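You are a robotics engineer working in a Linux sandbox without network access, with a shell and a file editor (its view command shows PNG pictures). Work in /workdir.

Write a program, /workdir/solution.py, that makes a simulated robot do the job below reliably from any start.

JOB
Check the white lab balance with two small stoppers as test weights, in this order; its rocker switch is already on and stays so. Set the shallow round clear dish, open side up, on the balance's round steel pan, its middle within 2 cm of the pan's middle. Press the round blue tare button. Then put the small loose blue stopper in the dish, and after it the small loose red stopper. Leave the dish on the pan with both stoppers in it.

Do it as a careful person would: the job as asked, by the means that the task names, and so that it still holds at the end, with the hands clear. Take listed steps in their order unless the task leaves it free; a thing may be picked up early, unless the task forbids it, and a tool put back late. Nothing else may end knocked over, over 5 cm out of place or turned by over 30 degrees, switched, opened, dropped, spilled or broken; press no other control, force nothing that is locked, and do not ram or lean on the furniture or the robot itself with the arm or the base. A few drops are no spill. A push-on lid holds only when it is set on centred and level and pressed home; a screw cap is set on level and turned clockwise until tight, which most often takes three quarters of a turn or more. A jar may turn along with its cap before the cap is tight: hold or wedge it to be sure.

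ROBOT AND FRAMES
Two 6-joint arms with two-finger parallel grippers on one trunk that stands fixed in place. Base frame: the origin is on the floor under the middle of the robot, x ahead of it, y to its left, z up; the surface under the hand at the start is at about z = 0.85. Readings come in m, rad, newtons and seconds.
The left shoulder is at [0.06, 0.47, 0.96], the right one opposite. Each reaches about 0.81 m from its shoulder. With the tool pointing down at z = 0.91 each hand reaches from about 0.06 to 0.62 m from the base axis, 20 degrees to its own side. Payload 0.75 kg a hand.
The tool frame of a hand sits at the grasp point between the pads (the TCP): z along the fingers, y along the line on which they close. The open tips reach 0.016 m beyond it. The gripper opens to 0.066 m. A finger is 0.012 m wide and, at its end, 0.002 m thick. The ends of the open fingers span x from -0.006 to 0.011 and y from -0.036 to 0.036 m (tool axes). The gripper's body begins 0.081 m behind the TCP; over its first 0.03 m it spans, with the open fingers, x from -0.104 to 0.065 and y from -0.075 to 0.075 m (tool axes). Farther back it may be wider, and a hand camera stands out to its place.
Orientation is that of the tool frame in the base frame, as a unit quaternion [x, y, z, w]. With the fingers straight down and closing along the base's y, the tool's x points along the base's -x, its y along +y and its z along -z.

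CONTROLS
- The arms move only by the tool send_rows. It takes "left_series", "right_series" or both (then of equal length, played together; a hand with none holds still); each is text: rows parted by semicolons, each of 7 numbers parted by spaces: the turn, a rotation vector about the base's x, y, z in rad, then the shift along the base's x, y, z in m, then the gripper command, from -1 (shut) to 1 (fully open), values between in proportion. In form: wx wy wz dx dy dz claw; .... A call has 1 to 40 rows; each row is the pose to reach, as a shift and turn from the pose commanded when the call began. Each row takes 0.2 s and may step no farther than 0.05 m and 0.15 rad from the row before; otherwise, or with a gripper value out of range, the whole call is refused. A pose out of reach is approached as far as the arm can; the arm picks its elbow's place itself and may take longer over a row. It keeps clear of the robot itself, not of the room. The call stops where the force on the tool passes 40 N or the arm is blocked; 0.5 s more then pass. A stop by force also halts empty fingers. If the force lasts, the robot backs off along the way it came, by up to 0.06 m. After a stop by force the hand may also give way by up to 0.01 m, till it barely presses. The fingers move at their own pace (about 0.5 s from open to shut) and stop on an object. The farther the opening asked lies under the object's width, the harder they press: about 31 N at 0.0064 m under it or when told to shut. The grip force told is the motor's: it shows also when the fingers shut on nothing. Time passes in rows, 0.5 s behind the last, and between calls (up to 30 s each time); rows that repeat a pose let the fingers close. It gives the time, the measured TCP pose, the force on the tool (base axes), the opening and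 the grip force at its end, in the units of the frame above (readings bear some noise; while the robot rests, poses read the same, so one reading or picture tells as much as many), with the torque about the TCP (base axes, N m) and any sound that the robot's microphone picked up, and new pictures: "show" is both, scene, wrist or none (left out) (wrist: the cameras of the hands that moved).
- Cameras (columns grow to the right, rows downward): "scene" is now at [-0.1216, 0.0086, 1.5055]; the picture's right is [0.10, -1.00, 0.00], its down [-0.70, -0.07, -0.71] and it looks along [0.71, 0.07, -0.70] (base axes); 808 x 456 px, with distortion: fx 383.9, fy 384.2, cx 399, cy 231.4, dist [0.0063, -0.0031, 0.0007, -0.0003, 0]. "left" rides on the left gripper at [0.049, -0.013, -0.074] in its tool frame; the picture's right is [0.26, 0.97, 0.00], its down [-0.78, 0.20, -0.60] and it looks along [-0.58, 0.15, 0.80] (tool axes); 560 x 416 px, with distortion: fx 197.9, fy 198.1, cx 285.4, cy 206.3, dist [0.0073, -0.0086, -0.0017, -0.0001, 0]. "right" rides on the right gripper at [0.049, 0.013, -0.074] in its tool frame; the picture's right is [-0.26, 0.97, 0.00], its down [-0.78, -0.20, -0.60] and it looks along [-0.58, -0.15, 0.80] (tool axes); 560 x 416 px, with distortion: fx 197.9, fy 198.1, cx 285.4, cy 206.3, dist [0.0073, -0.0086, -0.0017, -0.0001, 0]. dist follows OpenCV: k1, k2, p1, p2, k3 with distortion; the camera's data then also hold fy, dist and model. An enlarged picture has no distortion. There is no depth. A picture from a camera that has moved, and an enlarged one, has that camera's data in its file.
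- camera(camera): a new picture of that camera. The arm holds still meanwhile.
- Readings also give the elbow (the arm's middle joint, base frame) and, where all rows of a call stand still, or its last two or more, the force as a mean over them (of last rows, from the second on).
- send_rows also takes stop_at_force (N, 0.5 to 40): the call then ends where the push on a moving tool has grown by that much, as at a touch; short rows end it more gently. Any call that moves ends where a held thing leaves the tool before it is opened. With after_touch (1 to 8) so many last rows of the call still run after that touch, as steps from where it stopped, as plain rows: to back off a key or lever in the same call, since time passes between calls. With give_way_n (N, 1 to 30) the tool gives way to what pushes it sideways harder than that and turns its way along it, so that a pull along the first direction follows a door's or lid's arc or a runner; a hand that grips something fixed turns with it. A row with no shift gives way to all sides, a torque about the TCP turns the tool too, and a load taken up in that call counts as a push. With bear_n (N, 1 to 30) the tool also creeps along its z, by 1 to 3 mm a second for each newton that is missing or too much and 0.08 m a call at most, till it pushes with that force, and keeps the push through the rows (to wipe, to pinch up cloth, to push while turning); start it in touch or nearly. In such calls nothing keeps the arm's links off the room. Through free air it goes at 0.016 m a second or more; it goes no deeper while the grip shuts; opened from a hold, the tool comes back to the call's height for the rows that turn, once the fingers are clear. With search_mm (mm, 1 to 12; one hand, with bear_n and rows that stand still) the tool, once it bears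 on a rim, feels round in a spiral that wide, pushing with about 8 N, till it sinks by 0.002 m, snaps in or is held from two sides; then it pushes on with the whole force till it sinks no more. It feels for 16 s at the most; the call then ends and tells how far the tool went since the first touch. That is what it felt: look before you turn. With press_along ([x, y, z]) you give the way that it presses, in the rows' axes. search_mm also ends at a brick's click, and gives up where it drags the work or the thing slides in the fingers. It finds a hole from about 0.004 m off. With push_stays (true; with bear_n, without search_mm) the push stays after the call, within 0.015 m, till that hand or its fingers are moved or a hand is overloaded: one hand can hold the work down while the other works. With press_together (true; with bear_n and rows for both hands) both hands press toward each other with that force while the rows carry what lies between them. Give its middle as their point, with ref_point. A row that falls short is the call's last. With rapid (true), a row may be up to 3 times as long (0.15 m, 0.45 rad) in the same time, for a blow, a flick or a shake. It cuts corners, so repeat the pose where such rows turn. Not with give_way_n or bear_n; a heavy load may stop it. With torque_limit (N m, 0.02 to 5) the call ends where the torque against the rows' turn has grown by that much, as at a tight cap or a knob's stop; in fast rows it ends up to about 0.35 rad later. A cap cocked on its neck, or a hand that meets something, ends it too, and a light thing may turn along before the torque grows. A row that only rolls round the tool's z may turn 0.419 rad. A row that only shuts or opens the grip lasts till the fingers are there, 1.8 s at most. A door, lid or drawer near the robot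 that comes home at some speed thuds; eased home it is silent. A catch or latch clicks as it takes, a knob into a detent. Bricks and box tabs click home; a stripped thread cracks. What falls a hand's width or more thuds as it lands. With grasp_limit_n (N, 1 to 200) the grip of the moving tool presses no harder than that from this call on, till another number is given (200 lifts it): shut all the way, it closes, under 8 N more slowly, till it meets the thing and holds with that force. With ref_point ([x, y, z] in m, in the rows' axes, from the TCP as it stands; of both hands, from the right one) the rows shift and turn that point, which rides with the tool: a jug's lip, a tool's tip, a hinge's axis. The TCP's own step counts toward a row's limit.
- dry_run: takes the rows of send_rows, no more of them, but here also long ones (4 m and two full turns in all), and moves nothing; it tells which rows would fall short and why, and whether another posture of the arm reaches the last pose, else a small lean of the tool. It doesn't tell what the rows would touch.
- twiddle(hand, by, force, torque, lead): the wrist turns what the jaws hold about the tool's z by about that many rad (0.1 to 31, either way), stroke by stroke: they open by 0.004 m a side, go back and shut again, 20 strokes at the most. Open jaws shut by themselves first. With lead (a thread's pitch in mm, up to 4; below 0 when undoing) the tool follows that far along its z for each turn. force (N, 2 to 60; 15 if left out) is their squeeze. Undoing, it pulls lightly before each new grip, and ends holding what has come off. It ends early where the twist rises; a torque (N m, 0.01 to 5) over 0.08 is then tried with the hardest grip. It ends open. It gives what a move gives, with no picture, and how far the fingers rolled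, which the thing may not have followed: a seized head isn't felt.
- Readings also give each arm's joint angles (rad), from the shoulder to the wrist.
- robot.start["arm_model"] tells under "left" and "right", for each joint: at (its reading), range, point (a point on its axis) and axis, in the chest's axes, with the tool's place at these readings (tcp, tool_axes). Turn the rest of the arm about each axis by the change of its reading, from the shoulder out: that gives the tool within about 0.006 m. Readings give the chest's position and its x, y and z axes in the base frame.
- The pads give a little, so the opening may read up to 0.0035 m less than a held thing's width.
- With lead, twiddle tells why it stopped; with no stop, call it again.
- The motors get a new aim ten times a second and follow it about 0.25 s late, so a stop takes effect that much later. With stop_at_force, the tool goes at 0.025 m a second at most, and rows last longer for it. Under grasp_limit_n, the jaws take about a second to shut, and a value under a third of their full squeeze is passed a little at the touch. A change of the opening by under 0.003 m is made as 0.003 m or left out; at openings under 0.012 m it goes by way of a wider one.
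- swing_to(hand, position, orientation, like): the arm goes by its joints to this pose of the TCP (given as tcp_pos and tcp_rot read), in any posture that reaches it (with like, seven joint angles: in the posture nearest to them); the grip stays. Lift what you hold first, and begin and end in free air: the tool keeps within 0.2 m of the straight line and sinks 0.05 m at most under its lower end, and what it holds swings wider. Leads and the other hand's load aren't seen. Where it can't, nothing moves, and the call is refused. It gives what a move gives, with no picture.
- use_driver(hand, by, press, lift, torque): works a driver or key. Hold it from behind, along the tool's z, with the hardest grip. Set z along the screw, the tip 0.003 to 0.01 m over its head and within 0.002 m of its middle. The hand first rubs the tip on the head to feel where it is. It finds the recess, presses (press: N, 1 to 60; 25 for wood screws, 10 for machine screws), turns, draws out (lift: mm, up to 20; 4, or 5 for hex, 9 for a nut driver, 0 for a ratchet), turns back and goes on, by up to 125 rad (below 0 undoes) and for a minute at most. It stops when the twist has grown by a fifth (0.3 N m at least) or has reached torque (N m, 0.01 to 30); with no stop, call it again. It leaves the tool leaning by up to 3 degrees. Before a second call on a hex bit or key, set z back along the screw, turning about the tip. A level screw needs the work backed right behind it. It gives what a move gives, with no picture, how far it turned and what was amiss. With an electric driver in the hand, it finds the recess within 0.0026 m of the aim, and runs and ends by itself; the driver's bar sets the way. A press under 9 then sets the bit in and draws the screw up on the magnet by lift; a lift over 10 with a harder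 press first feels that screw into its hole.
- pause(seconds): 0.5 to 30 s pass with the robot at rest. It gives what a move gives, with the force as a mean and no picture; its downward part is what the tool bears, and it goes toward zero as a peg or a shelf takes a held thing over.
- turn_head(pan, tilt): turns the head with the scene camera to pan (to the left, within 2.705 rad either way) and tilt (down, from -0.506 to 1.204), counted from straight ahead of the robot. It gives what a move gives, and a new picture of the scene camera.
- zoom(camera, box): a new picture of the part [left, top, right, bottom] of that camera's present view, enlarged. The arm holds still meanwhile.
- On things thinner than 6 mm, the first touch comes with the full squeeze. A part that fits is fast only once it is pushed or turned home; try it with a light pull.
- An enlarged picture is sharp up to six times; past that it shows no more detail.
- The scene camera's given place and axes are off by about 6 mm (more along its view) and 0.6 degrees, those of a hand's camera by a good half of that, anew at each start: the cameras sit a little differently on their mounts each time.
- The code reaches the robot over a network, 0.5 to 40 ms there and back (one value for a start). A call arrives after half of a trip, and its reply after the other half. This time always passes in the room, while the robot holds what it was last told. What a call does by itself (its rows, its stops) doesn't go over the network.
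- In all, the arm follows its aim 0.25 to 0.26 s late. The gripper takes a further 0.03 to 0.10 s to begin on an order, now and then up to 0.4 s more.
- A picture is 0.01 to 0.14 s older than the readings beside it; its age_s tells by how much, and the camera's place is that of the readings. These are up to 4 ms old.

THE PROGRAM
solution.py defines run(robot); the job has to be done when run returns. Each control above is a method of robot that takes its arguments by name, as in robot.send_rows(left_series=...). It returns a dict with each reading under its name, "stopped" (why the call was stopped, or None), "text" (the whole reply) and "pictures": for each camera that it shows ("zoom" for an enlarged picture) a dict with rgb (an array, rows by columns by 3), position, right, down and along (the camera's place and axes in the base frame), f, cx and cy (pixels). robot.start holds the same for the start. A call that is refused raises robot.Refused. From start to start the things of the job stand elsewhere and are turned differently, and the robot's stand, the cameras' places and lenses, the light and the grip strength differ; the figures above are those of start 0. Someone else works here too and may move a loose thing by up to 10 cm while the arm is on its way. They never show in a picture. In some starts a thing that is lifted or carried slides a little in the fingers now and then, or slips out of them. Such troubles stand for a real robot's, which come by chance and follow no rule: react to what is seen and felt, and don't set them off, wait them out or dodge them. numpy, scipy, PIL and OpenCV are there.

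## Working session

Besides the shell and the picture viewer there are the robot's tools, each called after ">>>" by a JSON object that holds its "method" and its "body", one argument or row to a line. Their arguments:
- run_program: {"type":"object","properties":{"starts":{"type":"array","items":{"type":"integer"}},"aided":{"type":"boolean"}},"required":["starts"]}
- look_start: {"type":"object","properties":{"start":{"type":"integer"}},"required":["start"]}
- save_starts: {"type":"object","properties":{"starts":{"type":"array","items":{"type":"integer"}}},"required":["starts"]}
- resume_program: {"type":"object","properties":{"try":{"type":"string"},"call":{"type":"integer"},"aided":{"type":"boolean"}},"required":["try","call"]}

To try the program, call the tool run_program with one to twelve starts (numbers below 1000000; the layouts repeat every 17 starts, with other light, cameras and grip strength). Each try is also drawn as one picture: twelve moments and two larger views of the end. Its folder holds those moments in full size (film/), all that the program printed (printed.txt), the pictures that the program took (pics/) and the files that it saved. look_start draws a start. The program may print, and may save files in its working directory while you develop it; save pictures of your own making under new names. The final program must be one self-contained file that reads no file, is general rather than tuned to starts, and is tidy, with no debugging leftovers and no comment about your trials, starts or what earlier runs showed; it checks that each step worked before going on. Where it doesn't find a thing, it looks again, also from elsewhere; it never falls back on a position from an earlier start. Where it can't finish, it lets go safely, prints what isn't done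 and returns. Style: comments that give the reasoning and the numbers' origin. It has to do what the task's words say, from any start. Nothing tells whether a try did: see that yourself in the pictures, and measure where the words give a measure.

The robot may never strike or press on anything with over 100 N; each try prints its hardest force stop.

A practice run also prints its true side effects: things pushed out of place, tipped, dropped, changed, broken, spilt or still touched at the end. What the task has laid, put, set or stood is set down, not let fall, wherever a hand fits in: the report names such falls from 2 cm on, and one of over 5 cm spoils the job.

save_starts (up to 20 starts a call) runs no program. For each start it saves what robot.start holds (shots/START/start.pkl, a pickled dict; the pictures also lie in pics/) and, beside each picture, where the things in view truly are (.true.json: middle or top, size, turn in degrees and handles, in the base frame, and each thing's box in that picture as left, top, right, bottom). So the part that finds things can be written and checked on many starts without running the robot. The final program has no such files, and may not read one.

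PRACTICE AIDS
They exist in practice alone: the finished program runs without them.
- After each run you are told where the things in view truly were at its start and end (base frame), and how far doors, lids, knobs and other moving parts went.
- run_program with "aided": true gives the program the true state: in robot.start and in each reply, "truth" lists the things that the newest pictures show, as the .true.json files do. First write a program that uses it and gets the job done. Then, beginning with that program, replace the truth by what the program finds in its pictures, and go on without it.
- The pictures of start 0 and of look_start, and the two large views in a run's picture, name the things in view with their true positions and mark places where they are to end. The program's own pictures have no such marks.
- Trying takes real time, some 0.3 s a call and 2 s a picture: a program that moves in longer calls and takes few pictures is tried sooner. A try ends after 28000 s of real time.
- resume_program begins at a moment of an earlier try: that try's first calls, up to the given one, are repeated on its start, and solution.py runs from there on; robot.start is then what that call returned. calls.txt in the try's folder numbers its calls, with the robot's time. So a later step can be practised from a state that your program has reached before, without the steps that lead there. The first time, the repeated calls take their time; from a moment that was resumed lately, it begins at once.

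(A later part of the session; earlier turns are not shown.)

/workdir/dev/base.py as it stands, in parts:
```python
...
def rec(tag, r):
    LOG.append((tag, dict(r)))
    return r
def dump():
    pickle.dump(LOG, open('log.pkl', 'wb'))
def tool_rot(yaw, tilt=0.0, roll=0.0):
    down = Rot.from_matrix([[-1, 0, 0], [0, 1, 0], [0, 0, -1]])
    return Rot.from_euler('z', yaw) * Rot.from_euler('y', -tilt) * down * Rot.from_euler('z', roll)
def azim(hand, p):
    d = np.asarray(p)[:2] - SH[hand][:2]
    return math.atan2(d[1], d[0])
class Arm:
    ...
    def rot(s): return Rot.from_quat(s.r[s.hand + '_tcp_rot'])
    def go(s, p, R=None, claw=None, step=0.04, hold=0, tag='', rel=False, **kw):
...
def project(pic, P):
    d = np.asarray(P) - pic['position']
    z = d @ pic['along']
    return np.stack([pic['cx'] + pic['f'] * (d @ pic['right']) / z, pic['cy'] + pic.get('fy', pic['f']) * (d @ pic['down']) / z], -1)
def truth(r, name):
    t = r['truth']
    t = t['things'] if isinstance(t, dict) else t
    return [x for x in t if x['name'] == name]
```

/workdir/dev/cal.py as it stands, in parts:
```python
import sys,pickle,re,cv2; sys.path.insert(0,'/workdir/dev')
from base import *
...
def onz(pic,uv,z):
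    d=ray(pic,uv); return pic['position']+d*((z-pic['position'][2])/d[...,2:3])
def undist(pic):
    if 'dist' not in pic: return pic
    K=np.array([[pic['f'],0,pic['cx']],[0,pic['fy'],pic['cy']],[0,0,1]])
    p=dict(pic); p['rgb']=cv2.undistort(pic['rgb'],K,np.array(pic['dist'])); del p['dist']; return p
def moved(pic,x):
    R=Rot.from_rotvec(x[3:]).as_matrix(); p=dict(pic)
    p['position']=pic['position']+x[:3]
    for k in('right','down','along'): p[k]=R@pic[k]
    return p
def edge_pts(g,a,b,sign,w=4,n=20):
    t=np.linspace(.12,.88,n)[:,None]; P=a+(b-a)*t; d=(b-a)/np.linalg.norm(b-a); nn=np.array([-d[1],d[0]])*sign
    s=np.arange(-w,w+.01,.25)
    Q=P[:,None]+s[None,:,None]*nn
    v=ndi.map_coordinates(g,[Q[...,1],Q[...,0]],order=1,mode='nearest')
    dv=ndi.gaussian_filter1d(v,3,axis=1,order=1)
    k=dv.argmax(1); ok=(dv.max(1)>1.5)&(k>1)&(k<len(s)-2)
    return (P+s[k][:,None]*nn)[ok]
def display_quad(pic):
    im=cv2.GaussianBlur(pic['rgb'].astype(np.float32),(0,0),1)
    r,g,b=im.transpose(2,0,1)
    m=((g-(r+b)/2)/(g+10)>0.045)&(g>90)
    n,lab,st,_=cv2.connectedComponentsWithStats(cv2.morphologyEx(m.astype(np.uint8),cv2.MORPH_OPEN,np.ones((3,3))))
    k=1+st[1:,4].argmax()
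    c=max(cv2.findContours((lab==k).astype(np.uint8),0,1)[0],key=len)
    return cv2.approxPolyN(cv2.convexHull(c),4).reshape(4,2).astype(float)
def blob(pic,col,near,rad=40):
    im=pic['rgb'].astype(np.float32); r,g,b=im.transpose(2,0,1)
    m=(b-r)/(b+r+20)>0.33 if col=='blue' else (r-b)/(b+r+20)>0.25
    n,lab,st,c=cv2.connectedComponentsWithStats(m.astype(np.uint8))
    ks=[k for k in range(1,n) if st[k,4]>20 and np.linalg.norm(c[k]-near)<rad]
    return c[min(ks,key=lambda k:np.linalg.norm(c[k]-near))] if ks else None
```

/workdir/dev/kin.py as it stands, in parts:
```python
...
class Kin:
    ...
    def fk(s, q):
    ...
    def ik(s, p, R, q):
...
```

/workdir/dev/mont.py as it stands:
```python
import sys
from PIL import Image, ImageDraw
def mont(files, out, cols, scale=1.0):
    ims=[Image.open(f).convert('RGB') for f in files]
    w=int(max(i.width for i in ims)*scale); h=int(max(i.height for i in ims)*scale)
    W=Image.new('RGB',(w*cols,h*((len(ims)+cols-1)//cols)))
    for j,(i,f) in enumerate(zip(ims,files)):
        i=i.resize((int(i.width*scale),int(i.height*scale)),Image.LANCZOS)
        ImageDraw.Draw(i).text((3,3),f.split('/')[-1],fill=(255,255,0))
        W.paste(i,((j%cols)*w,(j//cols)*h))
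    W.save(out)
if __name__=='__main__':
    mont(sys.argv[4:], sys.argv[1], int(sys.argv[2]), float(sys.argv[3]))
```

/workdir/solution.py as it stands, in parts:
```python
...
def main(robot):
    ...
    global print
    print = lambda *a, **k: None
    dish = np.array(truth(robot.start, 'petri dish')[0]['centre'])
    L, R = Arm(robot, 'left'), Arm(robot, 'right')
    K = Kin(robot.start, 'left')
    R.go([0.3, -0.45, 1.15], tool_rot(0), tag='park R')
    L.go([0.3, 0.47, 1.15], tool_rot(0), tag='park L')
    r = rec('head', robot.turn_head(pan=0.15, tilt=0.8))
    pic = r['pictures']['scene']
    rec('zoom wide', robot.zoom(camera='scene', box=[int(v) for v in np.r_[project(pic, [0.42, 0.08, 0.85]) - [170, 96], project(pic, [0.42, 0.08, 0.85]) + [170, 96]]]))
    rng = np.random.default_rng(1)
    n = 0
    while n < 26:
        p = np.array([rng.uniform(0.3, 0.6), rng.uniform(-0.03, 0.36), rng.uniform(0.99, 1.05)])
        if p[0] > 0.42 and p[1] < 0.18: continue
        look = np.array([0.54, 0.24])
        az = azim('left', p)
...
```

>>> {"method": "run_program", "body": {
  "starts": [1,5,8,13],
  "aided": true
}}

```text
start 1: the program ran to its end; ended at 85 s after 79 calls; force stops 0; side effects: none; picture: runs/003_start1/film.png
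truly, at the start (base frame, m): petri dish middle [0.292, 0.094, 0.857], turned 90.0 degrees; balance pan top [0.62, 0.26, 0.913], turned -90.0 degrees; balance tare button middle [0.51, 0.226, 0.904], slid to -0.0 (shut 0.0, open 0.002); spare stopper middle [0.439, 0.044, 0.859], turned 41.0 degrees; spare stopper middle [0.435, 0.272, 0.859], turned -101.0 degrees; glass thermometer middle [0.41, -0.005, 0.854], turned 0.0 degrees; hotplate stir dial middle [0.488, -0.055, 0.9], turned to 0.0 degrees (shut 0.0, open 180.0); hotplate heat dial middle [0.488, 0.035, 0.9], turned to 270.0 degrees (shut 270.0, open 0.0); block heater power switch middle [0.478, -0.184, 0.878], turned to -9.0 degrees (shut -9.0, open 9.0); block heater timer button middle [0.477, -0.228, 0.878], slid to -0.0 (shut 0.0, open 0.002); balance power switch middle [0.51, 0.195, 0.903], turned to 9.0 degrees (shut -9.0, open 9.0); hotplate middle [0.63, -0.01, 0.9], turned -90.0 degrees; block heater temperature dial middle [0.468, -0.308, 0.883], turned to 0.0 degrees (shut 0.0, open 110.0); lab balance middle [0.585, 0.26, 0.878], turned -90.0 degrees; block heater middle [0.57, -0.25, 0.91], turned -90.0 degrees; balance pan middle [0.62, 0.26, 0.907], turned -90.0 degrees
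truly, at the end (base frame, m): petri dish middle [0.292, 0.094, 0.857], turned 90.0 degrees; balance tare button middle [0.51, 0.226, 0.904], slid to -0.0 (shut 0.0, open 0.002); spare stopper middle [0.439, 0.044, 0.859], turned 41.0 degrees; spare stopper middle [0.435, 0.272, 0.859], turned -101.0 degrees; balance power switch middle [0.51, 0.195, 0.903], turned to 9.0 degrees (shut -9.0, open 9.0); lab balance middle [0.585, 0.26, 0.878], turned -90.0 degrees; balance pan middle [0.62, 0.26, 0.907], turned -90.0 degrees; hotplate heat dial middle [0.488, 0.035, 0.9], turned to 270.0 degrees (shut 270.0, open 0.0); glass thermometer middle [0.41, -0.005, 0.854], turned 0.0 degrees; lab balance cord middle [0.764, 0.182, 0.861]; hotplate middle [0.63, -0.01, 0.9], turned -90.0 degrees; hotplate stir dial middle [0.488, -0.055, 0.9], turned to 0.0 degrees (shut 0.0, open 180.0); lab balance plug middle [0.818, 0.145, 0.928], turned -90.0 degrees; colorimeter read button middle [0.51, -0.461, 0.912], slid to -0.0 (shut 0.0, open 0.002); colorimeter zero button middle [0.51, -0.423, 0.912], slid to -0.0 (shut 0.0, open 0.002); colorimeter filter dial middle [0.514, -0.516, 0.921], turned to 0.0 degrees (shut 0.0, open 110.0)
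truly, parts that move: balance tare button slides from 0 (shut) to 2 (open) mm: -0 at the start, -0 to -0 on the way, -0 at the end; hotplate stir dial turns from 0 (shut) to 180 (open) degrees: 0 at the start, 0 to 0 on the way, 0 at the end; hotplate heat dial turns from 270 (shut) to 0 (open) degrees: 270 at the start, 270 to 270 on the way, 270 at the end; block heater power switch turns from -9 (shut) to 9 (open) degrees: -9 at the start, -9 to -9 on the way, -9 at the end; block heater timer button slides from 0 (shut) to 2 (open) mm: -0 at the start, -0 to -0 on the way, -0 at the end; balance power switch turns from -9 (shut) to 9 (open) degrees: 9 at the start, 9 to 9 on the way, 9 at the end; block heater temperature dial turns from 0 (shut) to 110 (open) degrees: 0 at the start, 0 to 0 on the way, 0 at the end; colorimeter filter dial turns from 0 (shut) to 110 (open) degrees: 0 at the start, 0 to 0 on the way, 0 at the end

start 5: the program ran to its end; ended at 85 s after 79 calls; force stops 0; side effects: none; picture: runs/003_start5/film.png
truly, at the start (base frame, m): petri dish middle [0.304, 0.208, 0.857], turned 37.0 degrees; balance pan top [0.62, 0.26, 0.913], turned -90.0 degrees; balance tare button middle [0.51, 0.226, 0.904], slid to -0.0 (shut 0.0, open 0.002); spare stopper middle [0.305, -0.041, 0.859], turned 165.0 degrees; spare stopper middle [0.325, 0.09, 0.859], turned -77.0 degrees; glass thermometer middle [0.41, -0.005, 0.854], turned 0.0 degrees; hotplate stir dial middle [0.488, -0.055, 0.9], turned to 0.0 degrees (shut 0.0, open 180.0); hotplate heat dial middle [0.488, 0.035, 0.9], turned to 270.0 degrees (shut 270.0, open 0.0); block heater power switch middle [0.477, -0.184, 0.878], turned to -9.0 degrees (shut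 -9.0, open 9.0); balance power switch middle [0.51, 0.195, 0.903], turned to 9.0 degrees (shut -9.0, open 9.0); block heater timer button middle [0.477, -0.228, 0.878], slid to -0.0 (shut 0.0, open 0.002); block heater temperature dial middle [0.468, -0.308, 0.883], turned to 0.0 degrees (shut 0.0, open 110.0); hotplate middle [0.63, -0.01, 0.9], turned -90.0 degrees; lab balance middle [0.585, 0.26, 0.878], turned -90.0 degrees; balance pan middle [0.62, 0.26, 0.907], turned -90.0 degrees; block heater middle [0.57, -0.25, 0.91], turned -90.0 degrees
truly, at the end (base frame, m): petri dish middle [0.304, 0.208, 0.857], turned 37.0 degrees; balance tare button middle [0.51, 0.226, 0.904], slid to -0.0 (shut 0.0, open 0.002); spare stopper middle [0.305, -0.041, 0.859], turned 165.0 degrees; spare stopper middle [0.325, 0.09, 0.859], turned -77.0 degrees; balance power switch middle [0.51, 0.195, 0.903], turned to 9.0 degrees (shut -9.0, open 9.0); lab balance middle [0.585, 0.26, 0.878], turned -90.0 degrees; balance pan middle [0.62, 0.26, 0.907], turned -90.0 degrees; hotplate heat dial middle [0.488, 0.035, 0.9], turned to 270.0 degrees (shut 270.0, open 0.0); glass thermometer middle [0.41, -0.005, 0.854], turned 0.0 degrees; lab balance cord middle [0.764, 0.182, 0.861]; hotplate middle [0.63, -0.01, 0.9], turned -90.0 degrees; hotplate stir dial middle [0.488, -0.055, 0.9], turned to 0.0 degrees (shut 0.0, open 180.0); colorimeter read button middle [0.51, -0.461, 0.912], slid to -0.0 (shut 0.0, open 0.002); lab balance plug middle [0.818, 0.145, 0.928], turned -90.0 degrees; colorimeter zero button middle [0.51, -0.423, 0.912], slid to -0.0 (shut 0.0, open 0.002); colorimeter filter dial middle [0.514, -0.516, 0.921], turned to 0.0 degrees (shut 0.0, open 110.0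)
truly, parts that move: balance tare button slides from 0 (shut) to 2 (open) mm: -0 at the start, -0 to -0 on the way, -0 at the end; hotplate stir dial turns from 0 (shut) to 180 (open) degrees: 0 at the start, 0 to 0 on the way, 0 at the end; hotplate heat dial turns from 270 (shut) to 0 (open) degrees: 270 at the start, 270 to 270 on the way, 270 at the end; block heater power switch turns from -9 (shut) to 9 (open) degrees: -9 at the start, -9 to -9 on the way, -9 at the end; balance power switch turns from -9 (shut) to 9 (open) degrees: 9 at the start, 9 to 9 on the way, 9 at the end; block heater timer button slides from 0 (shut) to 2 (open) mm: -0 at the start, -0 to -0 on the way, -0 at the end; block heater temperature dial turns from 0 (shut) to 110 (open) degrees: 0 at the start, 0 to 0 on the way, 0 at the end; colorimeter lid turns from 0 (shut) to 100 (open) degrees: -0 at the start, -0 to -0 on the way, -0 at the end

start 8: the program ran to its end; ended at 85 s after 79 calls; force stops 0; side effects: none; picture: runs/003_start8/film.png
truly, at the start (base frame, m): petri dish middle [0.368, 0.147, 0.857], turned -1.0 degrees; balance pan top [0.62, 0.26, 0.913], turned -90.0 degrees; balance tare button middle [0.51, 0.226, 0.904], slid to -0.0 (shut 0.0, open 0.002); spare stopper middle [0.259, 0.013, 0.859], turned 149.0 degrees; spare stopper middle [0.405, 0.306, 0.859], turned 76.0 degrees; glass thermometer middle [0.41, -0.005, 0.854], turned 0.0 degrees; hotplate stir dial middle [0.488, -0.055, 0.9], turned to 0.0 degrees (shut 0.0, open 180.0); hotplate heat dial middle [0.488, 0.035, 0.9], turned to 270.0 degrees (shut 270.0, open 0.0); balance power switch middle [0.51, 0.195, 0.903], turned to 9.0 degrees (shut -9.0,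 open 9.0); block heater power switch middle [0.478, -0.184, 0.878], turned to -9.0 degrees (shut -9.0, open 9.0); lab balance middle [0.585, 0.26, 0.878], turned -90.0 degrees; balance pan middle [0.62, 0.26, 0.907], turned -90.0 degrees; block heater timer button middle [0.477, -0.228, 0.878], slid to -0.0 (shut 0.0, open 0.002); hotplate middle [0.63, -0.01, 0.9], turned -90.0 degrees; block heater temperature dial middle [0.468, -0.308, 0.883], turned to 0.0 degrees (shut 0.0, open 110.0); block heater middle [0.57, -0.25, 0.91], turned -90.0 degrees
truly, at the end (base frame, m): petri dish middle [0.368, 0.147, 0.857], turned -1.0 degrees; balance tare button middle [0.51, 0.226, 0.904], slid to -0.0 (shut 0.0, open 0.002); spare stopper middle [0.259, 0.013, 0.859], turned 149.0 degrees; spare stopper middle [0.405, 0.306, 0.859], turned 76.0 degrees; balance power switch middle [0.51, 0.195, 0.903], turned to 9.0 degrees (shut -9.0, open 9.0); lab balance middle [0.585, 0.26, 0.878], turned -90.0 degrees; balance pan middle [0.62, 0.26, 0.907], turned -90.0 degrees; hotplate heat dial middle [0.488, 0.035, 0.9], turned to 270.0 degrees (shut 270.0, open 0.0); glass thermometer middle [0.41, -0.005, 0.854], turned 0.0 degrees; lab balance cord middle [0.764, 0.182, 0.861]; hotplate middle [0.63, -0.01, 0.9], turned -90.0 degrees; hotplate stir dial middle [0.488, -0.055, 0.9], turned to 0.0 degrees (shut 0.0, open 180.0); lab balance plug middle [0.818, 0.145, 0.928], turned -90.0 degrees; colorimeter read button middle [0.51, -0.461, 0.912], slid to -0.0 (shut 0.0, open 0.002); colorimeter zero button middle [0.51, -0.423, 0.912], slid to -0.0 (shut 0.0, open 0.002); colorimeter filter dial middle [0.514, -0.516, 0.921], turned to 0.0 degrees (shut 0.0, open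 110.0)
truly, parts that move: balance tare button slides from 0 (shut) to 2 (open) mm: -0 at the start, -0 to -0 on the way, -0 at the end; hotplate stir dial turns from 0 (shut) to 180 (open) degrees: 0 at the start, 0 to 0 on the way, 0 at the end; hotplate heat dial turns from 270 (shut) to 0 (open) degrees: 270 at the start, 270 to 270 on the way, 270 at the end; balance power switch turns from -9 (shut) to 9 (open) degrees: 9 at the start, 9 to 9 on the way, 9 at the end; block heater power switch turns from -9 (shut) to 9 (open) degrees: -9 at the start, -9 to -9 on the way, -9 at the end; block heater timer button slides from 0 (shut) to 2 (open) mm: -0 at the start, -0 to -0 on the way, -0 at the end; block heater temperature dial turns from 0 (shut) to 110 (open) degrees: 0 at the start, 0 to 0 on the way, 0 at the end; colorimeter zero button slides from 0 (shut) to 2 (open) mm: -0 at the start, -0 to -0 on the way, -0 at the end

start 13: the program ran to its end; ended at 86 s after 79 calls; force stops 0; side effects: none; picture: runs/003_start13/film.png
truly, at the start (base frame, m): petri dish middle [0.32, 0.016, 0.857], turned -175.0 degrees; balance pan top [0.62, 0.26, 0.913], turned -90.0 degrees; balance tare button middle [0.51, 0.226, 0.904], slid to -0.0 (shut 0.0, open 0.002); spare stopper middle [0.304, -0.117, 0.859], turned -161.0 degrees; spare stopper middle [0.294, 0.276, 0.859], turned 57.0 degrees; glass thermometer middle [0.41, -0.005, 0.854], turned 0.0 degrees; hotplate stir dial middle [0.488, -0.055, 0.9], turned to 0.0 degrees (shut 0.0, open 180.0); hotplate heat dial middle [0.488, 0.035, 0.9], turned to 270.0 degrees (shut 270.0, open 0.0); block heater power switch middle [0.478, -0.184, 0.878], turned to -9.0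 degrees (shut -9.0, open 9.0); block heater timer button middle [0.477, -0.228, 0.878], slid to -0.0 (shut 0.0, open 0.002); balance power switch middle [0.51, 0.195, 0.903], turned to 9.0 degrees (shut -9.0, open 9.0); block heater temperature dial middle [0.468, -0.308, 0.883], turned to 0.0 degrees (shut 0.0, open 110.0); hotplate middle [0.63, -0.01, 0.9], turned -90.0 degrees; block heater middle [0.57, -0.25, 0.91], turned -90.0 degrees; lab balance middle [0.585, 0.26, 0.878], turned -90.0 degrees; balance pan middle [0.62, 0.26, 0.907], turned -90.0 degrees
truly, at the end (base frame, m): petri dish middle [0.32, 0.016, 0.857], turned -175.0 degrees; balance tare button middle [0.51, 0.226, 0.904], slid to -0.0 (shut 0.0, open 0.002); spare stopper middle [0.304, -0.117, 0.859], turned -161.0 degrees; spare stopper middle [0.294, 0.276, 0.859], turned 57.0 degrees; balance power switch middle [0.51, 0.195, 0.903], turned to 9.0 degrees (shut -9.0, open 9.0); lab balance middle [0.585, 0.26, 0.878], turned -90.0 degrees; balance pan middle [0.62, 0.26, 0.907], turned -90.0 degrees; hotplate heat dial middle [0.488, 0.035, 0.9], turned to 270.0 degrees (shut 270.0, open 0.0); glass thermometer middle [0.41, -0.005, 0.854], turned 0.0 degrees; lab balance cord middle [0.764, 0.182, 0.861]; hotplate middle [0.63, -0.01, 0.9], turned -90.0 degrees; hotplate stir dial middle [0.488, -0.055, 0.9], turned to 0.0 degrees (shut 0.0, open 180.0); lab balance plug middle [0.818, 0.145, 0.928], turned -90.0 degrees; colorimeter read button middle [0.51, -0.461, 0.912], slid to -0.0 (shut 0.0, open 0.002); colorimeter zero button middle [0.51, -0.423, 0.912], slid to -0.0 (shut 0.0, open 0.002); colorimeter filter dial middle [0.514, -0.516, 0.921], turned to 0.0 degrees (shut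 0.0, open 110.0)
truly, parts that move: balance tare button slides from 0 (shut) to 2 (open) mm: -0 at the start, -0 to -0 on the way, -0 at the end; hotplate stir dial turns from 0 (shut) to 180 (open) degrees: 0 at the start, 0 to 0 on the way, 0 at the end; hotplate heat dial turns from 270 (shut) to 0 (open) degrees: 270 at the start, 270 to 270 on the way, 270 at the end; block heater power switch turns from -9 (shut) to 9 (open) degrees: -9 at the start, -9 to -9 on the way, -9 at the end; block heater timer button slides from 0 (shut) to 2 (open) mm: -0 at the start, -0 to -0 on the way, -0 at the end; balance power switch turns from -9 (shut) to 9 (open) degrees: 9 at the start, 9 to 9 on the way, 9 at the end; block heater temperature dial turns from 0 (shut) to 110 (open) degrees: 0 at the start, 0 to 0 on the way, 0 at the end; colorimeter read button slides from 0 (shut) to 2 (open) mm: -0 at the start, -0 to -0 on the way, -0 at the end
```

```bash
cd /workdir; cat > dev/pnp.py <<'EOF'
import sys; sys.path.insert(0,'/workdir/dev')
from cal import *
from kin import Kin
disp=np.array([[0.5325,0.338,0.902],[0.5325,0.246,0.902],[0.4965,0.246,0.902],[0.4965,0.338,0.902]])
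panel=np.array([[0.549,0.345,0.902],[0.549,0.175,0.902],[0.482,0.175,0.902],[0.482,0.345,0.902]])
def refine(pic,x,pts,ws=(8,4,3,3)):
    g=pic['rgb'].astype(float).mean(2); H,W=g.shape
    dark=ndi.maximum_filter((cv2.GaussianBlur(g,(0,0),1.5)<np.percentile(g,20)+8).astype(np.uint8),7)
    for w in ws:
        m=moved(pic,x); E=[];P=[];U=[]
        for quad,sg in((disp,1),(panel,-1)):
            if ((quad-m['position'])@m['along']).min()<0.02: return None
            u=project(m,quad); c=u.mean(0)
            for i in range(4):
                a,b=u[i],u[(i+1)%4]; nn=np.array([-(b-a)[1],(b-a)[0]])
                e=edge_pts(g,a,b,sg*np.sign(nn@(c-a)),w)
                e=e[(e[:,0]>8)&(e[:,0]<W-8)&(e[:,1]>8)&(e[:,1]<H-8)]
                e=e[e[:,1]<165+np.abs(e[:,0]-293)*0.35]
                E.append((quad[i],quad[(i+1)%4],e))
        for c,X in pts:
            if (np.array(X)-m['position'])@m['along']<0.03: continue
            b=blob(pic,c,project(m,X),w*2.5)
            if b is not None and b.min()>15 and b[0]<W-15 and b[1]<160+abs(b[0]-293)*.35: P.append(X);U.append(b)
        if sum(len(e[2])>5 for e in E)<6: return None
        def res(x):
            m=moved(pic,x); r=[(project(m,np.array(P))-U).ravel()*2] if P else []
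            for A,B,e in E:
                a,b=project(m,A),project(m,B); d=(b-a)/np.linalg.norm(b-a); r.append((e-a)@[-d[1],d[0]])
            return np.concatenate(r)
        s=least_squares(res,x,loss='soft_l1',f_scale=.5); x=s.x
    return x,np.mean(np.abs(s.fun)),len(s.fun),len(P)
def solve(r,pts,x0):
    pic=undist(r['pictures']['left'])
    best=None
    inits=[x0]
    try:
        q=display_quad(pic); pr=project(pic,disp)
        q=min((np.roll(q[::sg],k,0) for k in range(4) for sg in(1,-1)),key=lambda a:np.abs(a-a.mean(0)-pr+pr.mean(0)).sum())
        inits.append(least_squares(lambda x:np.r_[(project(moved(pic,x),disp)-q).ravel(),(x-x0)/[.01,.01,.01,.05,.05,.05]],x0).x)
    except Exception as e: pass
    for x in inits:
        o=refine(pic,x,pts)
        if o and (best is None or o[1]/o[2]<best[1]/best[2]): best=o
    return pic,best
if __name__=='__main__':
  for run in sys.argv[1:]:
    L=pickle.load(open(f'runs/{run}/log.pkl','rb')); K=Kin(L[0][1],'left')
    st=[x['centre'] for x in truth(L[0][1],'spare stopper')]
    pts=[('blue',[0.51,0.226,0.9045]),('blue',np.add(st[0],[0,0,.001])),('red',np.add(st[1],[0,0,.001]))]
    out=[];dq=np.zeros(6)
    items=[x for x in L if x[0]=='hys']+[x for x in L if x[0]=='cal']
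    for t,r in items:
        q=np.array(r['left_joint angles'])[K.idx]; p,R,J=K.fk(q); tw=J@dq
        cam=r['pictures']['left']['position']
        pic,b=solve(r,pts,np.r_[tw[:3]+np.cross(tw[3:],cam-p),tw[3:]])
        if b is None or b[1]>0.6: continue
        x=b[0]; Rm=Rot.from_rotvec(x[3:]); tcp=np.array(r['left_tcp_pos'])
        tt=cam+x[:3]+Rm.apply(tcp-cam)
        d=np.linalg.solve(J,np.r_[tt-tcp,x[3:]])
        if t=='hys': dq=d
        out.append(dict(t=t,q=q,dp=tt-tcp,w=x[3:],tcp=tcp,n=b[2],res=b[1],np=b[3],R=R,J=J))
    pickle.dump(out,open(f'runs/{run}/pnp.pkl','wb'))
    print(run)
    for o in out:
        print(' ',o['t'],o['q'].round(2),'dp',(o['dp']*1000).round(1),'w tool',np.degrees(o['R'].T@o['w']).round(1),'dq',np.degrees(np.linalg.solve(o['J'],np.r_[o['dp'],o['w']])).round(1),'%.2f'%o['res'],o['n'],o['np'])
EOF
python3 dev/pnp.py 003_start1 003_start5
```

```text
003_start1
  hys [ 0.47  0.29  1.52  0.01  0.98 -0.01] dp [-7.8 -0.3  7.5] w tool [ 3.7 -3.7 -6.9] dq [-1.2 -3.6  4.9  5.  -4.8  2.9] 0.41 162 1
  hys [ 0.47  0.32  1.54  0.01  0.96 -0.01] dp [-7.7 -0.1  6. ] w tool [ 3.6 -4.  -7. ] dq [-1.2 -3.8  5.4  4.9 -5.6  3.1] 0.39 152 1
  hys [ 0.46  0.29  1.53  0.02  0.97 -0.02] dp [-7.7  0.3  6.4] w tool [ 3.7 -3.6 -7. ] dq [-1.3 -3.6  5.   5.1 -4.9  2.8] 0.42 162 1
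  hys [ 0.47  0.34  1.51  0.01  0.98 -0.01] dp [-7.5 -1.   6.5] w tool [ 3.6 -3.9 -6.9] dq [-1.1 -3.7  5.2  4.8 -5.4  3.2] 0.41 152 1
  hys [ 0.46  0.34  1.51  0.02  0.98 -0.02] dp [-6.8 -0.1  6.4] w tool [ 3.6 -4.  -7. ] dq [-1.2 -3.7  5.2  4.9 -5.5  3.1] 0.44 155 1
  hys [ 0.47  0.29  1.53  0.01  0.97 -0.01] dp [-8.7  0.2  6.4] w tool [ 3.7 -3.6 -7. ] dq [-1.2 -3.8  5.2  5.1 -5.1  2.9] 0.40 161 1
  hys [ 0.47  0.3   1.52  0.01  0.98 -0.02] dp [-7.7  0.3  6.4] w tool [ 3.7 -3.7 -6.9] dq [-1.3 -3.6  5.   5.1 -5.   2.8] 0.44 162 1
  hys [ 0.47  0.3   1.52  0.01  0.97 -0.  ] dp [-7.8 -0.   6.5] w tool [ 3.8 -3.6 -7. ] dq [-1.3 -3.6  5.   5.1 -5.   3. ] 0.43 162 1
  cal [ 0.38  0.13  1.61 -0.14  1.31  1.03] dp [-6.9 -7.2  3.7] w tool [ 4.8  2.  -6.1] dq [-0.8 -2.8  2.7  4.5 -3.2  4.1] 0.29 135 2
  cal [ 0.44  0.38  1.15 -0.02  1.59  0.9 ] dp [-6.6 -7.1  7.9] w tool [ 5.3  2.  -4.7] dq [-1.  -2.9  3.   4.9 -3.   3.9] 0.28 104 2
  cal [ 0.38  0.09  1.66 -0.01  0.97  0.04] dp [-8.2  1.8  6.8] w tool [ 4.3 -3.4 -6.9] dq [-2.  -3.7  4.5  6.  -4.4  1.7] 0.36 162 1
  cal [ 0.34  0.53  0.9  -0.04  1.6   0.33] dp [-6.1 -1.7  5.6] w tool [ 5.8 -1.1 -4.9] dq [-1.6 -4.1  5.9  5.3 -4.7  3.5] 0.37 128 0
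  cal [ 0.43  0.21  1.4  -0.29  1.34  1.01] dp [-8.2 -7.3  2. ] w tool [ 4.6  1.7 -6. ] dq [-0.5 -2.9  3.4  4.  -3.5  4.7] 0.31 99 0
  cal [ 0.6   0.42  1.16 -0.27  1.36  0.96] dp [-10.7  -6.6   3.5] w tool [ 5.2  1.5 -5.8] dq [-0.4 -3.8  5.   4.3 -4.7  4.8] 0.31 164 2
  cal [ 0.68  0.02  1.74 -0.27  1.01  0.66] dp [-15.4  -4.    3.7] w tool [ 4.8 -0.6 -6.9] dq [-0.1 -3.8  4.1  4.  -3.8  4.8] 0.22 129 2
  cal [ 0.58  0.52  0.92 -0.16  1.5   0.64] dp [-10.7  -5.4   6.6] w tool [ 5.8  0.  -5. ] dq [-0.7 -4.9  6.9  4.8 -5.6  4.4] 0.27 162 1
  cal [ 0.5   0.29  1.32 -0.01  1.33  0.11] dp [-11.3  -4.2   6.1] w tool [ 4.2 -3.3 -5.8] dq [-0.5 -4.3  5.7  4.  -5.2  4.3] 0.41 166 3
003_start5
  hys [ 0.47  0.29  1.52  0.01  0.98 -0.01] dp [-3.6  4.1  4.4] w tool [ 1.9 -1.7 -3.7] dq [-1.2 -2.1  2.7  2.8 -2.2  1. ] 0.50 162 1
  hys [ 0.47  0.31  1.54  0.01  0.97 -0.01] dp [-3.4  4.2  3.2] w tool [ 1.7 -2.3 -3.7] dq [-1.1 -2.3  3.4  2.6 -3.3  1.3] 0.47 153 1
  hys [ 0.47  0.29  1.53  0.01  0.98 -0.01] dp [-3.4  4.6  3.4] w tool [ 1.9 -1.7 -3.7] dq [-1.2 -2.1  2.8  2.8 -2.4  1. ] 0.48 161 1
  hys [ 0.48  0.33  1.51  0.    0.99 -0.  ] dp [-3.3  3.   3.6] w tool [ 1.8 -2.  -3.7] dq [-1.  -2.1  2.9  2.5 -2.8  1.4] 0.48 155 1
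  hys [ 0.47  0.33  1.51  0.01  0.98 -0.01] dp [-2.8  4.2  4. ] w tool [ 1.8 -2.2 -3.7] dq [-1.1 -2.2  3.1  2.6 -3.   1.2] 0.49 154 1
  hys [ 0.48  0.28  1.54  0.01  0.98 -0.  ] dp [-4.2  4.2  3.4] w tool [ 1.9 -1.8 -3.7] dq [-1.1 -2.2  3.1  2.8 -2.7  1.1] 0.47 158 1
  hys [ 0.47  0.29  1.53  0.01  0.98 -0.02] dp [-3.5  4.2  3.8] w tool [ 1.9 -1.7 -3.7] dq [-1.2 -2.   2.7  2.8 -2.3  1. ] 0.50 161 1
  hys [ 0.47  0.29  1.53  0.01  0.98 -0.01] dp [-3.5  4.1  3.6] w tool [ 1.9 -1.7 -3.8] dq [-1.2 -2.1  2.8  2.8 -2.4  1.1] 0.49 161 1
  cal [ 0.38  0.14  1.6  -0.14  1.32  1.02] dp [-5.9 -0.5  2. ] w tool [ 2.2  1.  -3.2] dq [-0.6 -1.9  2.   2.1 -1.6  2. ] 0.32 131 1
  cal [ 0.89  0.05  1.76 -0.01  0.95  0.05] dp [-3.9  0.   0.9] w tool [ 1.  -0.4 -4. ] dq [-0.1 -0.7  0.8  1.3 -0.5  3.2] 0.30 76 3
  cal [ 0.44  0.39  1.15 -0.02  1.6   0.9 ] dp [-3.7 -0.3  6.8] w tool [ 2.2  1.8 -2.2] dq [-0.9 -1.2  0.6  2.8 -0.   1.3] 0.23 110 1
  cal [ 0.38  0.09  1.66 -0.02  0.98  0.05] dp [-4.6  5.6  3.4] w tool [ 2.4 -1.6 -3.7] dq [-1.8 -2.2  2.6  3.6 -2.2  0.1] 0.41 162 1
  cal [ 0.34  0.52  0.91 -0.04  1.6   0.32] dp [1.3 3.3 4.7] w tool [ 3.2  1.2 -2.4] dq [-1.8  0.3 -1.5  3.6  1.2  0.7] 0.46 118 0
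  cal [ 0.38  0.18  1.48 -0.01  1.47  0.47] dp [-5.7  0.2  9.9] w tool [ 1.8  0.9 -3. ] dq [-0.7 -1.2 -0.3  2.   1.5  2.1] 0.17 97 1
  cal [ 0.6   0.42  1.18 -0.27  1.36  0.96] dp [-5.   0.6  3.3] w tool [ 2.4  1.7 -2.7] dq [-0.9 -1.8  1.9  3.  -1.3  1.3] 0.24 161 1
  cal [ 0.69  0.02  1.74 -0.27  1.02  0.67] dp [-8.7  3.1  1.3] w tool [ 2.3 -0.2 -3.5] dq [-0.5 -2.5  2.9  2.1 -2.   2. ] 0.10 145 1
  cal [ 0.83  0.05  1.59 -0.32  1.23  0.91] dp [-11.2   1.3   0.4] w tool [ 2.2  0.4 -3.1] dq [ 0.2 -2.5  3.   1.7 -1.8  2.9] 0.09 105 0
  cal [ 0.58  0.55  0.89 -0.16  1.52  0.64] dp [-4.4  1.   5.8] w tool [ 3.   0.6 -2.3] dq [-0.9 -2.4  2.7  2.9 -1.8  1.4] 0.27 162 1
  cal [ 0.5   0.29  1.32 -0.02  1.32  0.11] dp [-5.8  3.7  4.8] w tool [ 2.7 -1.6 -2.7] dq [-1.2 -2.8  3.4  2.8 -2.5  0.9] 0.34 162 1
```

```bash
cd /workdir; cat > /tmp/a.py <<'EOF'
import sys; sys.path.insert(0,'dev')
from cal import *
from kin import Kin
for run in ['003_start1','003_start5','003_start8','003_start13']:
    L=pickle.load(open(f'runs/{run}/log.pkl','rb')); K=Kin(L[0][1],'left')
    qp=None; rows=[]
    for t,r in L:
        if 'left_joint angles' not in r: continue
        q=np.array(r['left_joint angles'])[K.idx]
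        if 'cmd' in r and qp is not None:
            qc=K.ik(*r['cmd'],q)
            if qc is not None:
                J=K.fk(q)[2]; tau=J.T@np.r_[r['left_wrist_force'],r['left_moment']]
                rows.append((q-qp,qc-q,tau,q,t))
        qp=q
    dq=np.array([r[0] for r in rows])*1000; s=np.array([r[1] for r in rows])*1000; tau=np.array([r[2] for r in rows])
    print(run)
    for j in range(6):
        P=dq[:,j]>6; N=dq[:,j]<-6
        print('  j%d  + %6.1f sd %4.1f   - %6.1f sd %4.1f   half %.1f | tau + %.2f (%.2f) - %.2f (%.2f)'%(j+1,s[P,j].mean(),s[P,j].std(),s[N,j].mean(),s[N,j].std(),(s[P,j].mean()-s[N,j].mean())/2,tau[P,j].mean(),tau[P,j].std(),tau[N,j].mean(),tau[N,j].std()))
    if run=='003_start5':
        for r in rows[-14:]: print(r[4],(r[0]*1000).round(),(r[1]*1000).round(),r[2].round(1))
EOF
python3 /tmp/a.py; python3 dev/mont.py /tmp/a.png 3 1 $(for s in 5 8 13; do ls runs/003_start$s/pics/*zoom.png | tail -3; done)
```

```text
003_start1
  j1  +    6.3 sd  3.9   -   -2.5 sd  3.4   half 4.4 | tau + -0.33 (0.38) - 0.12 (0.48)
  j2  +   12.0 sd  3.8   -  -24.4 sd  8.5   half 18.2 | tau + 0.25 (1.70) - -0.13 (0.82)
  j3  +   -1.9 sd  5.1   -  -23.1 sd  7.7   half 10.6 | tau + -3.01 (1.31) - 4.70 (0.60)
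  j4  +   -4.3 sd  7.2   -   -5.2 sd  8.2   half 0.5 | tau + -0.03 (0.17) - 0.02 (0.28)
  j5  +   12.5 sd  6.4   -   -1.8 sd  5.2   half 7.1 | tau + 1.86 (2.38) - -0.84 (1.86)
  j6  +    7.8 sd  6.7   -    2.3 sd  5.9   half 2.7 | tau + -0.02 (0.02) - 0.02 (0.03)
003_start5
  j1  +    3.3 sd  4.0   -   -1.6 sd  3.2   half 2.4 | tau + -0.26 (0.47) - -0.03 (0.48)
  j2  +   10.8 sd  7.3   -  -21.9 sd  6.7   half 16.4 | tau + 0.33 (2.28) - -0.47 (0.36)
  j3  +    1.0 sd  8.6   -  -25.3 sd 13.3   half 13.1 | tau + -3.91 (1.12) - 5.79 (0.56)
  j4  +   -2.6 sd  7.4   -   -3.4 sd  5.5   half 0.4 | tau + -0.05 (0.13) - 0.07 (0.29)
  j5  +    8.5 sd  8.1   -   -4.0 sd  5.3   half 6.3 | tau + 2.30 (2.64) - -1.32 (1.97)
  j6  +    5.4 sd  5.1   -    0.8 sd  4.4   half 2.3 | tau + -0.01 (0.03) - 0.01 (0.03)
via [ -2.  14.  26.   0. -50.   0.] [ 2.  5.  1. -9. -2. 10.] [-0.1 -3.1 -3.1 -0.1 -0.8 -0. ]
hys [ -2.  14.  81.   1. -94.  -2.] [  4.  10.  -7. -10.  -0.  12.] [-0.1 -3.1 -3.1 -0.1 -0.8  0. ]
via [  0.  21.  52.   2. -74.  -2.] [  4.  12.  -7. -12.  -1.  14.] [ 0.2 -3.3 -3.3 -0.1 -1.  -0.1]
hys [  0.   0. -31.   0.  61.   0.] [  4. -11. -28. -12.  13.  14.] [ 0.1  3.1  4.2 -0.   1.6 -0. ]
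via [-59. -20.  24.  23.   0. -68.] [ -0. -32.  10.  -9.  -7.   7.] [ 0.  -0.3 -5.3  0.  -3.4 -0. ]
hys [ 59.   0. -35. -23.  11.  72.] [  4.   9. -17. -12.   2.  10.] [-0.1  1.9  6.   0.   3.4  0. ]
via [ 60.  46. -70. -24.  24.  69.] [  3.  12. -20. -12.   3.   9.] [-0.3  1.5  5.8  0.1  3.5  0. ]
hys [-53.  -9.  49.  17. -15. -61.] [ -3. -28.   4.  -5.  -7.   2.] [ 0.1 -0.7 -5.7 -0.  -3.6 -0. ]
via [ -33.   51. -113.   12.   38.  -36.] [  0.  12. -23.  -5.   4.   4.] [-0.   1.8  6.  -0.1  3.6 -0. ]
hys [ 25. -53. 120.  -5. -44.  26.] [  5. -26.  -3. -12.  -1.  12.] [-0.1 -0.6 -5.7  0.1 -3.7  0. ]
via [ 33. -87. 122. -12. -36.  38.] [  5. -24.  -0. -14.  -4.  13.] [-0.4 -0.4 -5.2 -0.1 -3.2 -0. ]
hys [-26.  40. -90.   7.  28. -29.] [ -2.  21. -35.  -7.   7.   3.] [ 0.5  1.6  5.6  0.1  3.2 -0. ]
hys [  0.   2.  -1.  -5.  -4. 296.] [  7.  10. -21. -12.   4.  16.] [-0.  -0.8  0.4 -0.   0.8 -0. ]
hys [   0.    1.   -2.    7.    5. -302.] [  4.   9. -19. -12.   4.   7.] [ 0.8  1.3  4.9  0.2  2.9 -0. ]
003_start8
  j1  +    0.7 sd  4.6   -   -4.9 sd  3.7   half 2.8 | tau + -0.37 (0.47) - -0.03 (0.35)
  j2  +   12.5 sd 11.0   -  -21.8 sd  2.9   half 17.2 | tau + 0.27 (1.83) - 0.02 (0.54)
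  j3  +   -2.4 sd  6.0   -  -23.9 sd  8.6   half 10.7 | tau + -3.33 (1.46) - 5.03 (0.41)
  j4  +    2.1 sd  8.2   -    0.7 sd  6.8   half 0.7 | tau + -0.09 (0.15) - 0.06 (0.30)
  j5  +   10.6 sd  6.2   -   -1.9 sd  5.4   half 6.3 | tau + 2.01 (2.37) - -1.15 (2.02)
  j6  +    1.3 sd  6.0   -   -1.8 sd  5.5   half 1.6 | tau + 0.01 (0.03) - 0.00 (0.03)
003_start13
  j1  +    8.2 sd  4.0   -    1.9 sd  3.7   half 3.2 | tau + -0.41 (0.44) - -0.05 (0.42)
  j2  +   13.9 sd 12.4   -  -21.9 sd  6.1   half 17.9 | tau + 0.51 (2.30) - -0.41 (0.33)
  j3  +   -1.0 sd  7.5   -  -30.0 sd 11.6   half 14.5 | tau + -4.18 (1.30) - 6.12 (0.54)
  j4  +   -9.5 sd  7.5   -  -10.6 sd  7.9   half 0.6 | tau + -0.07 (0.17) - 0.04 (0.33)
  j5  +   12.6 sd  8.7   -   -3.3 sd  7.2   half 7.9 | tau + 2.32 (2.89) - -1.42 (2.22)
  j6  +   10.2 sd  6.9   -    6.3 sd  6.9   half 1.9 | tau + 0.00 (0.03) - 0.01 (0.03)
```

View /tmp/a.png

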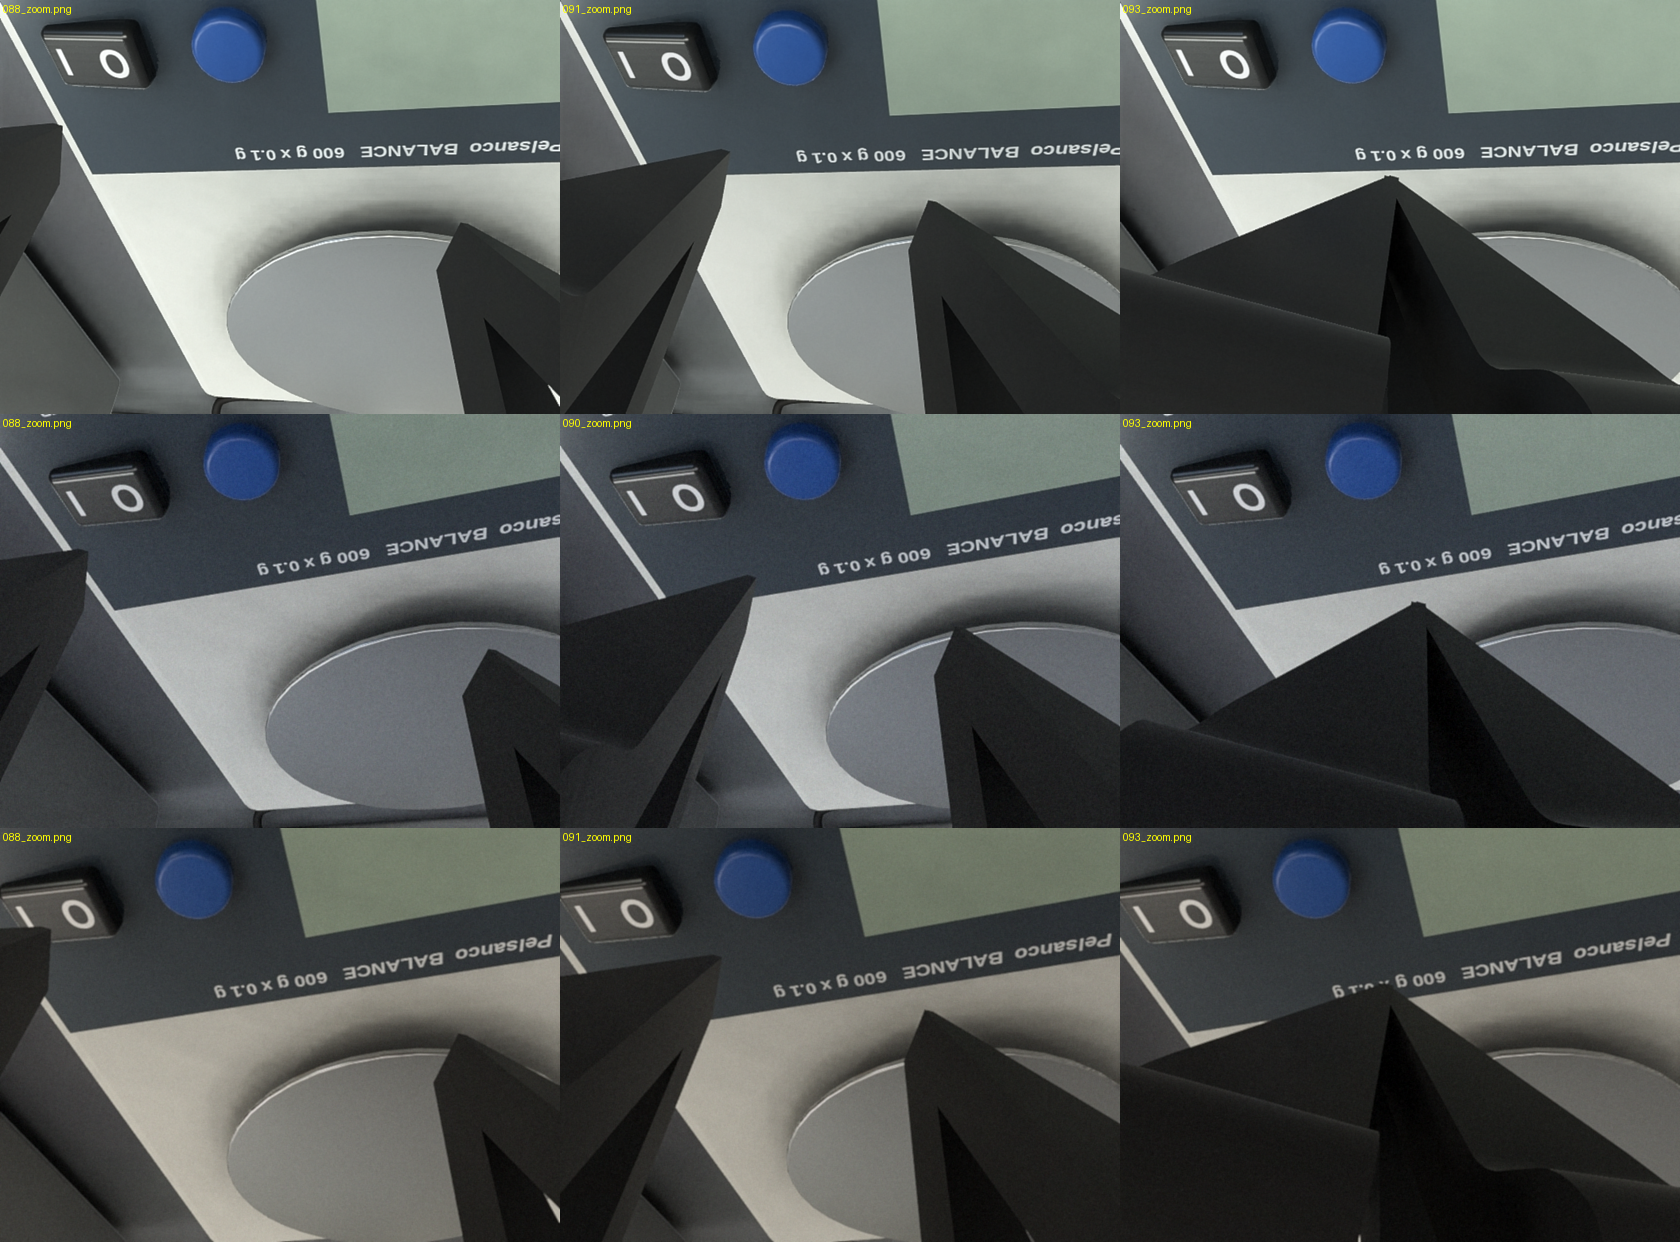

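```bash
cd /workdir; cat dev/base.py dev/kin.py > solution.py; cat >> solution.py <<'EOF'
def run(robot):
    try: main(robot)
    finally: dump()
def zoom_at(robot, cam, pic, P, hw, tag):
    H, W = pic['rgb'].shape[:2]
    u, v = project(pic, P); hh = hw * H / W
    u = min(max(u, hw), W - hw); v = min(max(v, hh), H - hh)
    return rec(tag, robot.zoom(camera=cam, box=[int(u - hw), int(v - hh), int(u + hw), int(v + hh)]))
def main(robot):
    rec('start', robot.start)
    global print
    print = lambda *a, **k: None
    dish = np.array(truth(robot.start, 'petri dish')[0]['centre'])
    st = [np.array(x['centre']) for x in truth(robot.start, 'spare stopper')]
    L, R = Arm(robot, 'left'), Arm(robot, 'right')
    R.go([0.3, -0.45, 1.15], tool_rot(0), tag='park R')
    L.go([0.3, 0.47, 1.15], tool_rot(0), tag='park L')
    r = rec('head', robot.turn_head(pan=0.1, tilt=0.85))
    pic = r['pictures']['scene']
    zoom_at(robot, 'scene', pic, [0.42, 0.2, 0.86], 404 * pic['f'] / 900, 'wide1')
    zoom_at(robot, 'scene', pic, [0.42, -0.25, 0.86], 404 * pic['f'] / 900, 'wide2')
    zoom_at(robot, 'scene', pic, [0.57, 0.26, 0.9], 68, 'bal')
    t = math.radians(22)
    az = azim('left', dish); side = np.array([-math.sin(az), math.cos(az), 0]) * 0.044
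    L.go(dish + side + [0, 0, 0.2], tool_rot(az, t), claw=-0.2)
    for z in (0.09, 0.05):
        r = L.go(dish + side + [0, 0, z], tag='dish %g' % z, show='wrist')
        zoom_at(robot, 'left', r['pictures']['left'], dish, 150, 'dishz %g' % z)
    L.go(dish + [0, 0, 0.15], tag='up')
    red = st[1]
    for z in (0.15, 0.08, 0.045):
        r = L.go(red + [0, 0, z], tool_rot(azim('left', red), t), claw=0.1, tag='red %g' % z, show='wrist')
        zoom_at(robot, 'left', r['pictures']['left'], red, 60, 'redz %g' % z)
    L.go(red + [0, 0, 0.17], tag='up')
    if abs(dish[1] - 0.208) < 0.002:
        P = np.array([0.25, 0.2, 1.05])
        for k, (yaw, c) in enumerate([(0, 0), (math.pi / 2, 0), (-math.pi / 2, 0)]):
            r = L.go(P, tool_rot(0.4, 0.75) * Rot.from_euler('z', yaw), claw=c, hold=2, tag='show')
            zoom_at(robot, 'scene', pic, P - L.rot.apply([0, 0, 0.04]), 130, 'grip%d' % k)
        L.go(P, tool_rot(0))
    L.go([0.3, 0.47, 1.15], tool_rot(0), tag='park L')
    blue = st[0]
    for z in (0.2, 0.1, 0.055):
        r = R.go(blue + [0, 0, z], tool_rot(azim('right', blue) * 0.5, t), claw=0.1, tag='blue %g' % z, show='wrist')
        zoom_at(robot, 'right', r['pictures']['right'], blue, 60, 'bluez %g' % z)
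EOF
```

```text
(no output)
```

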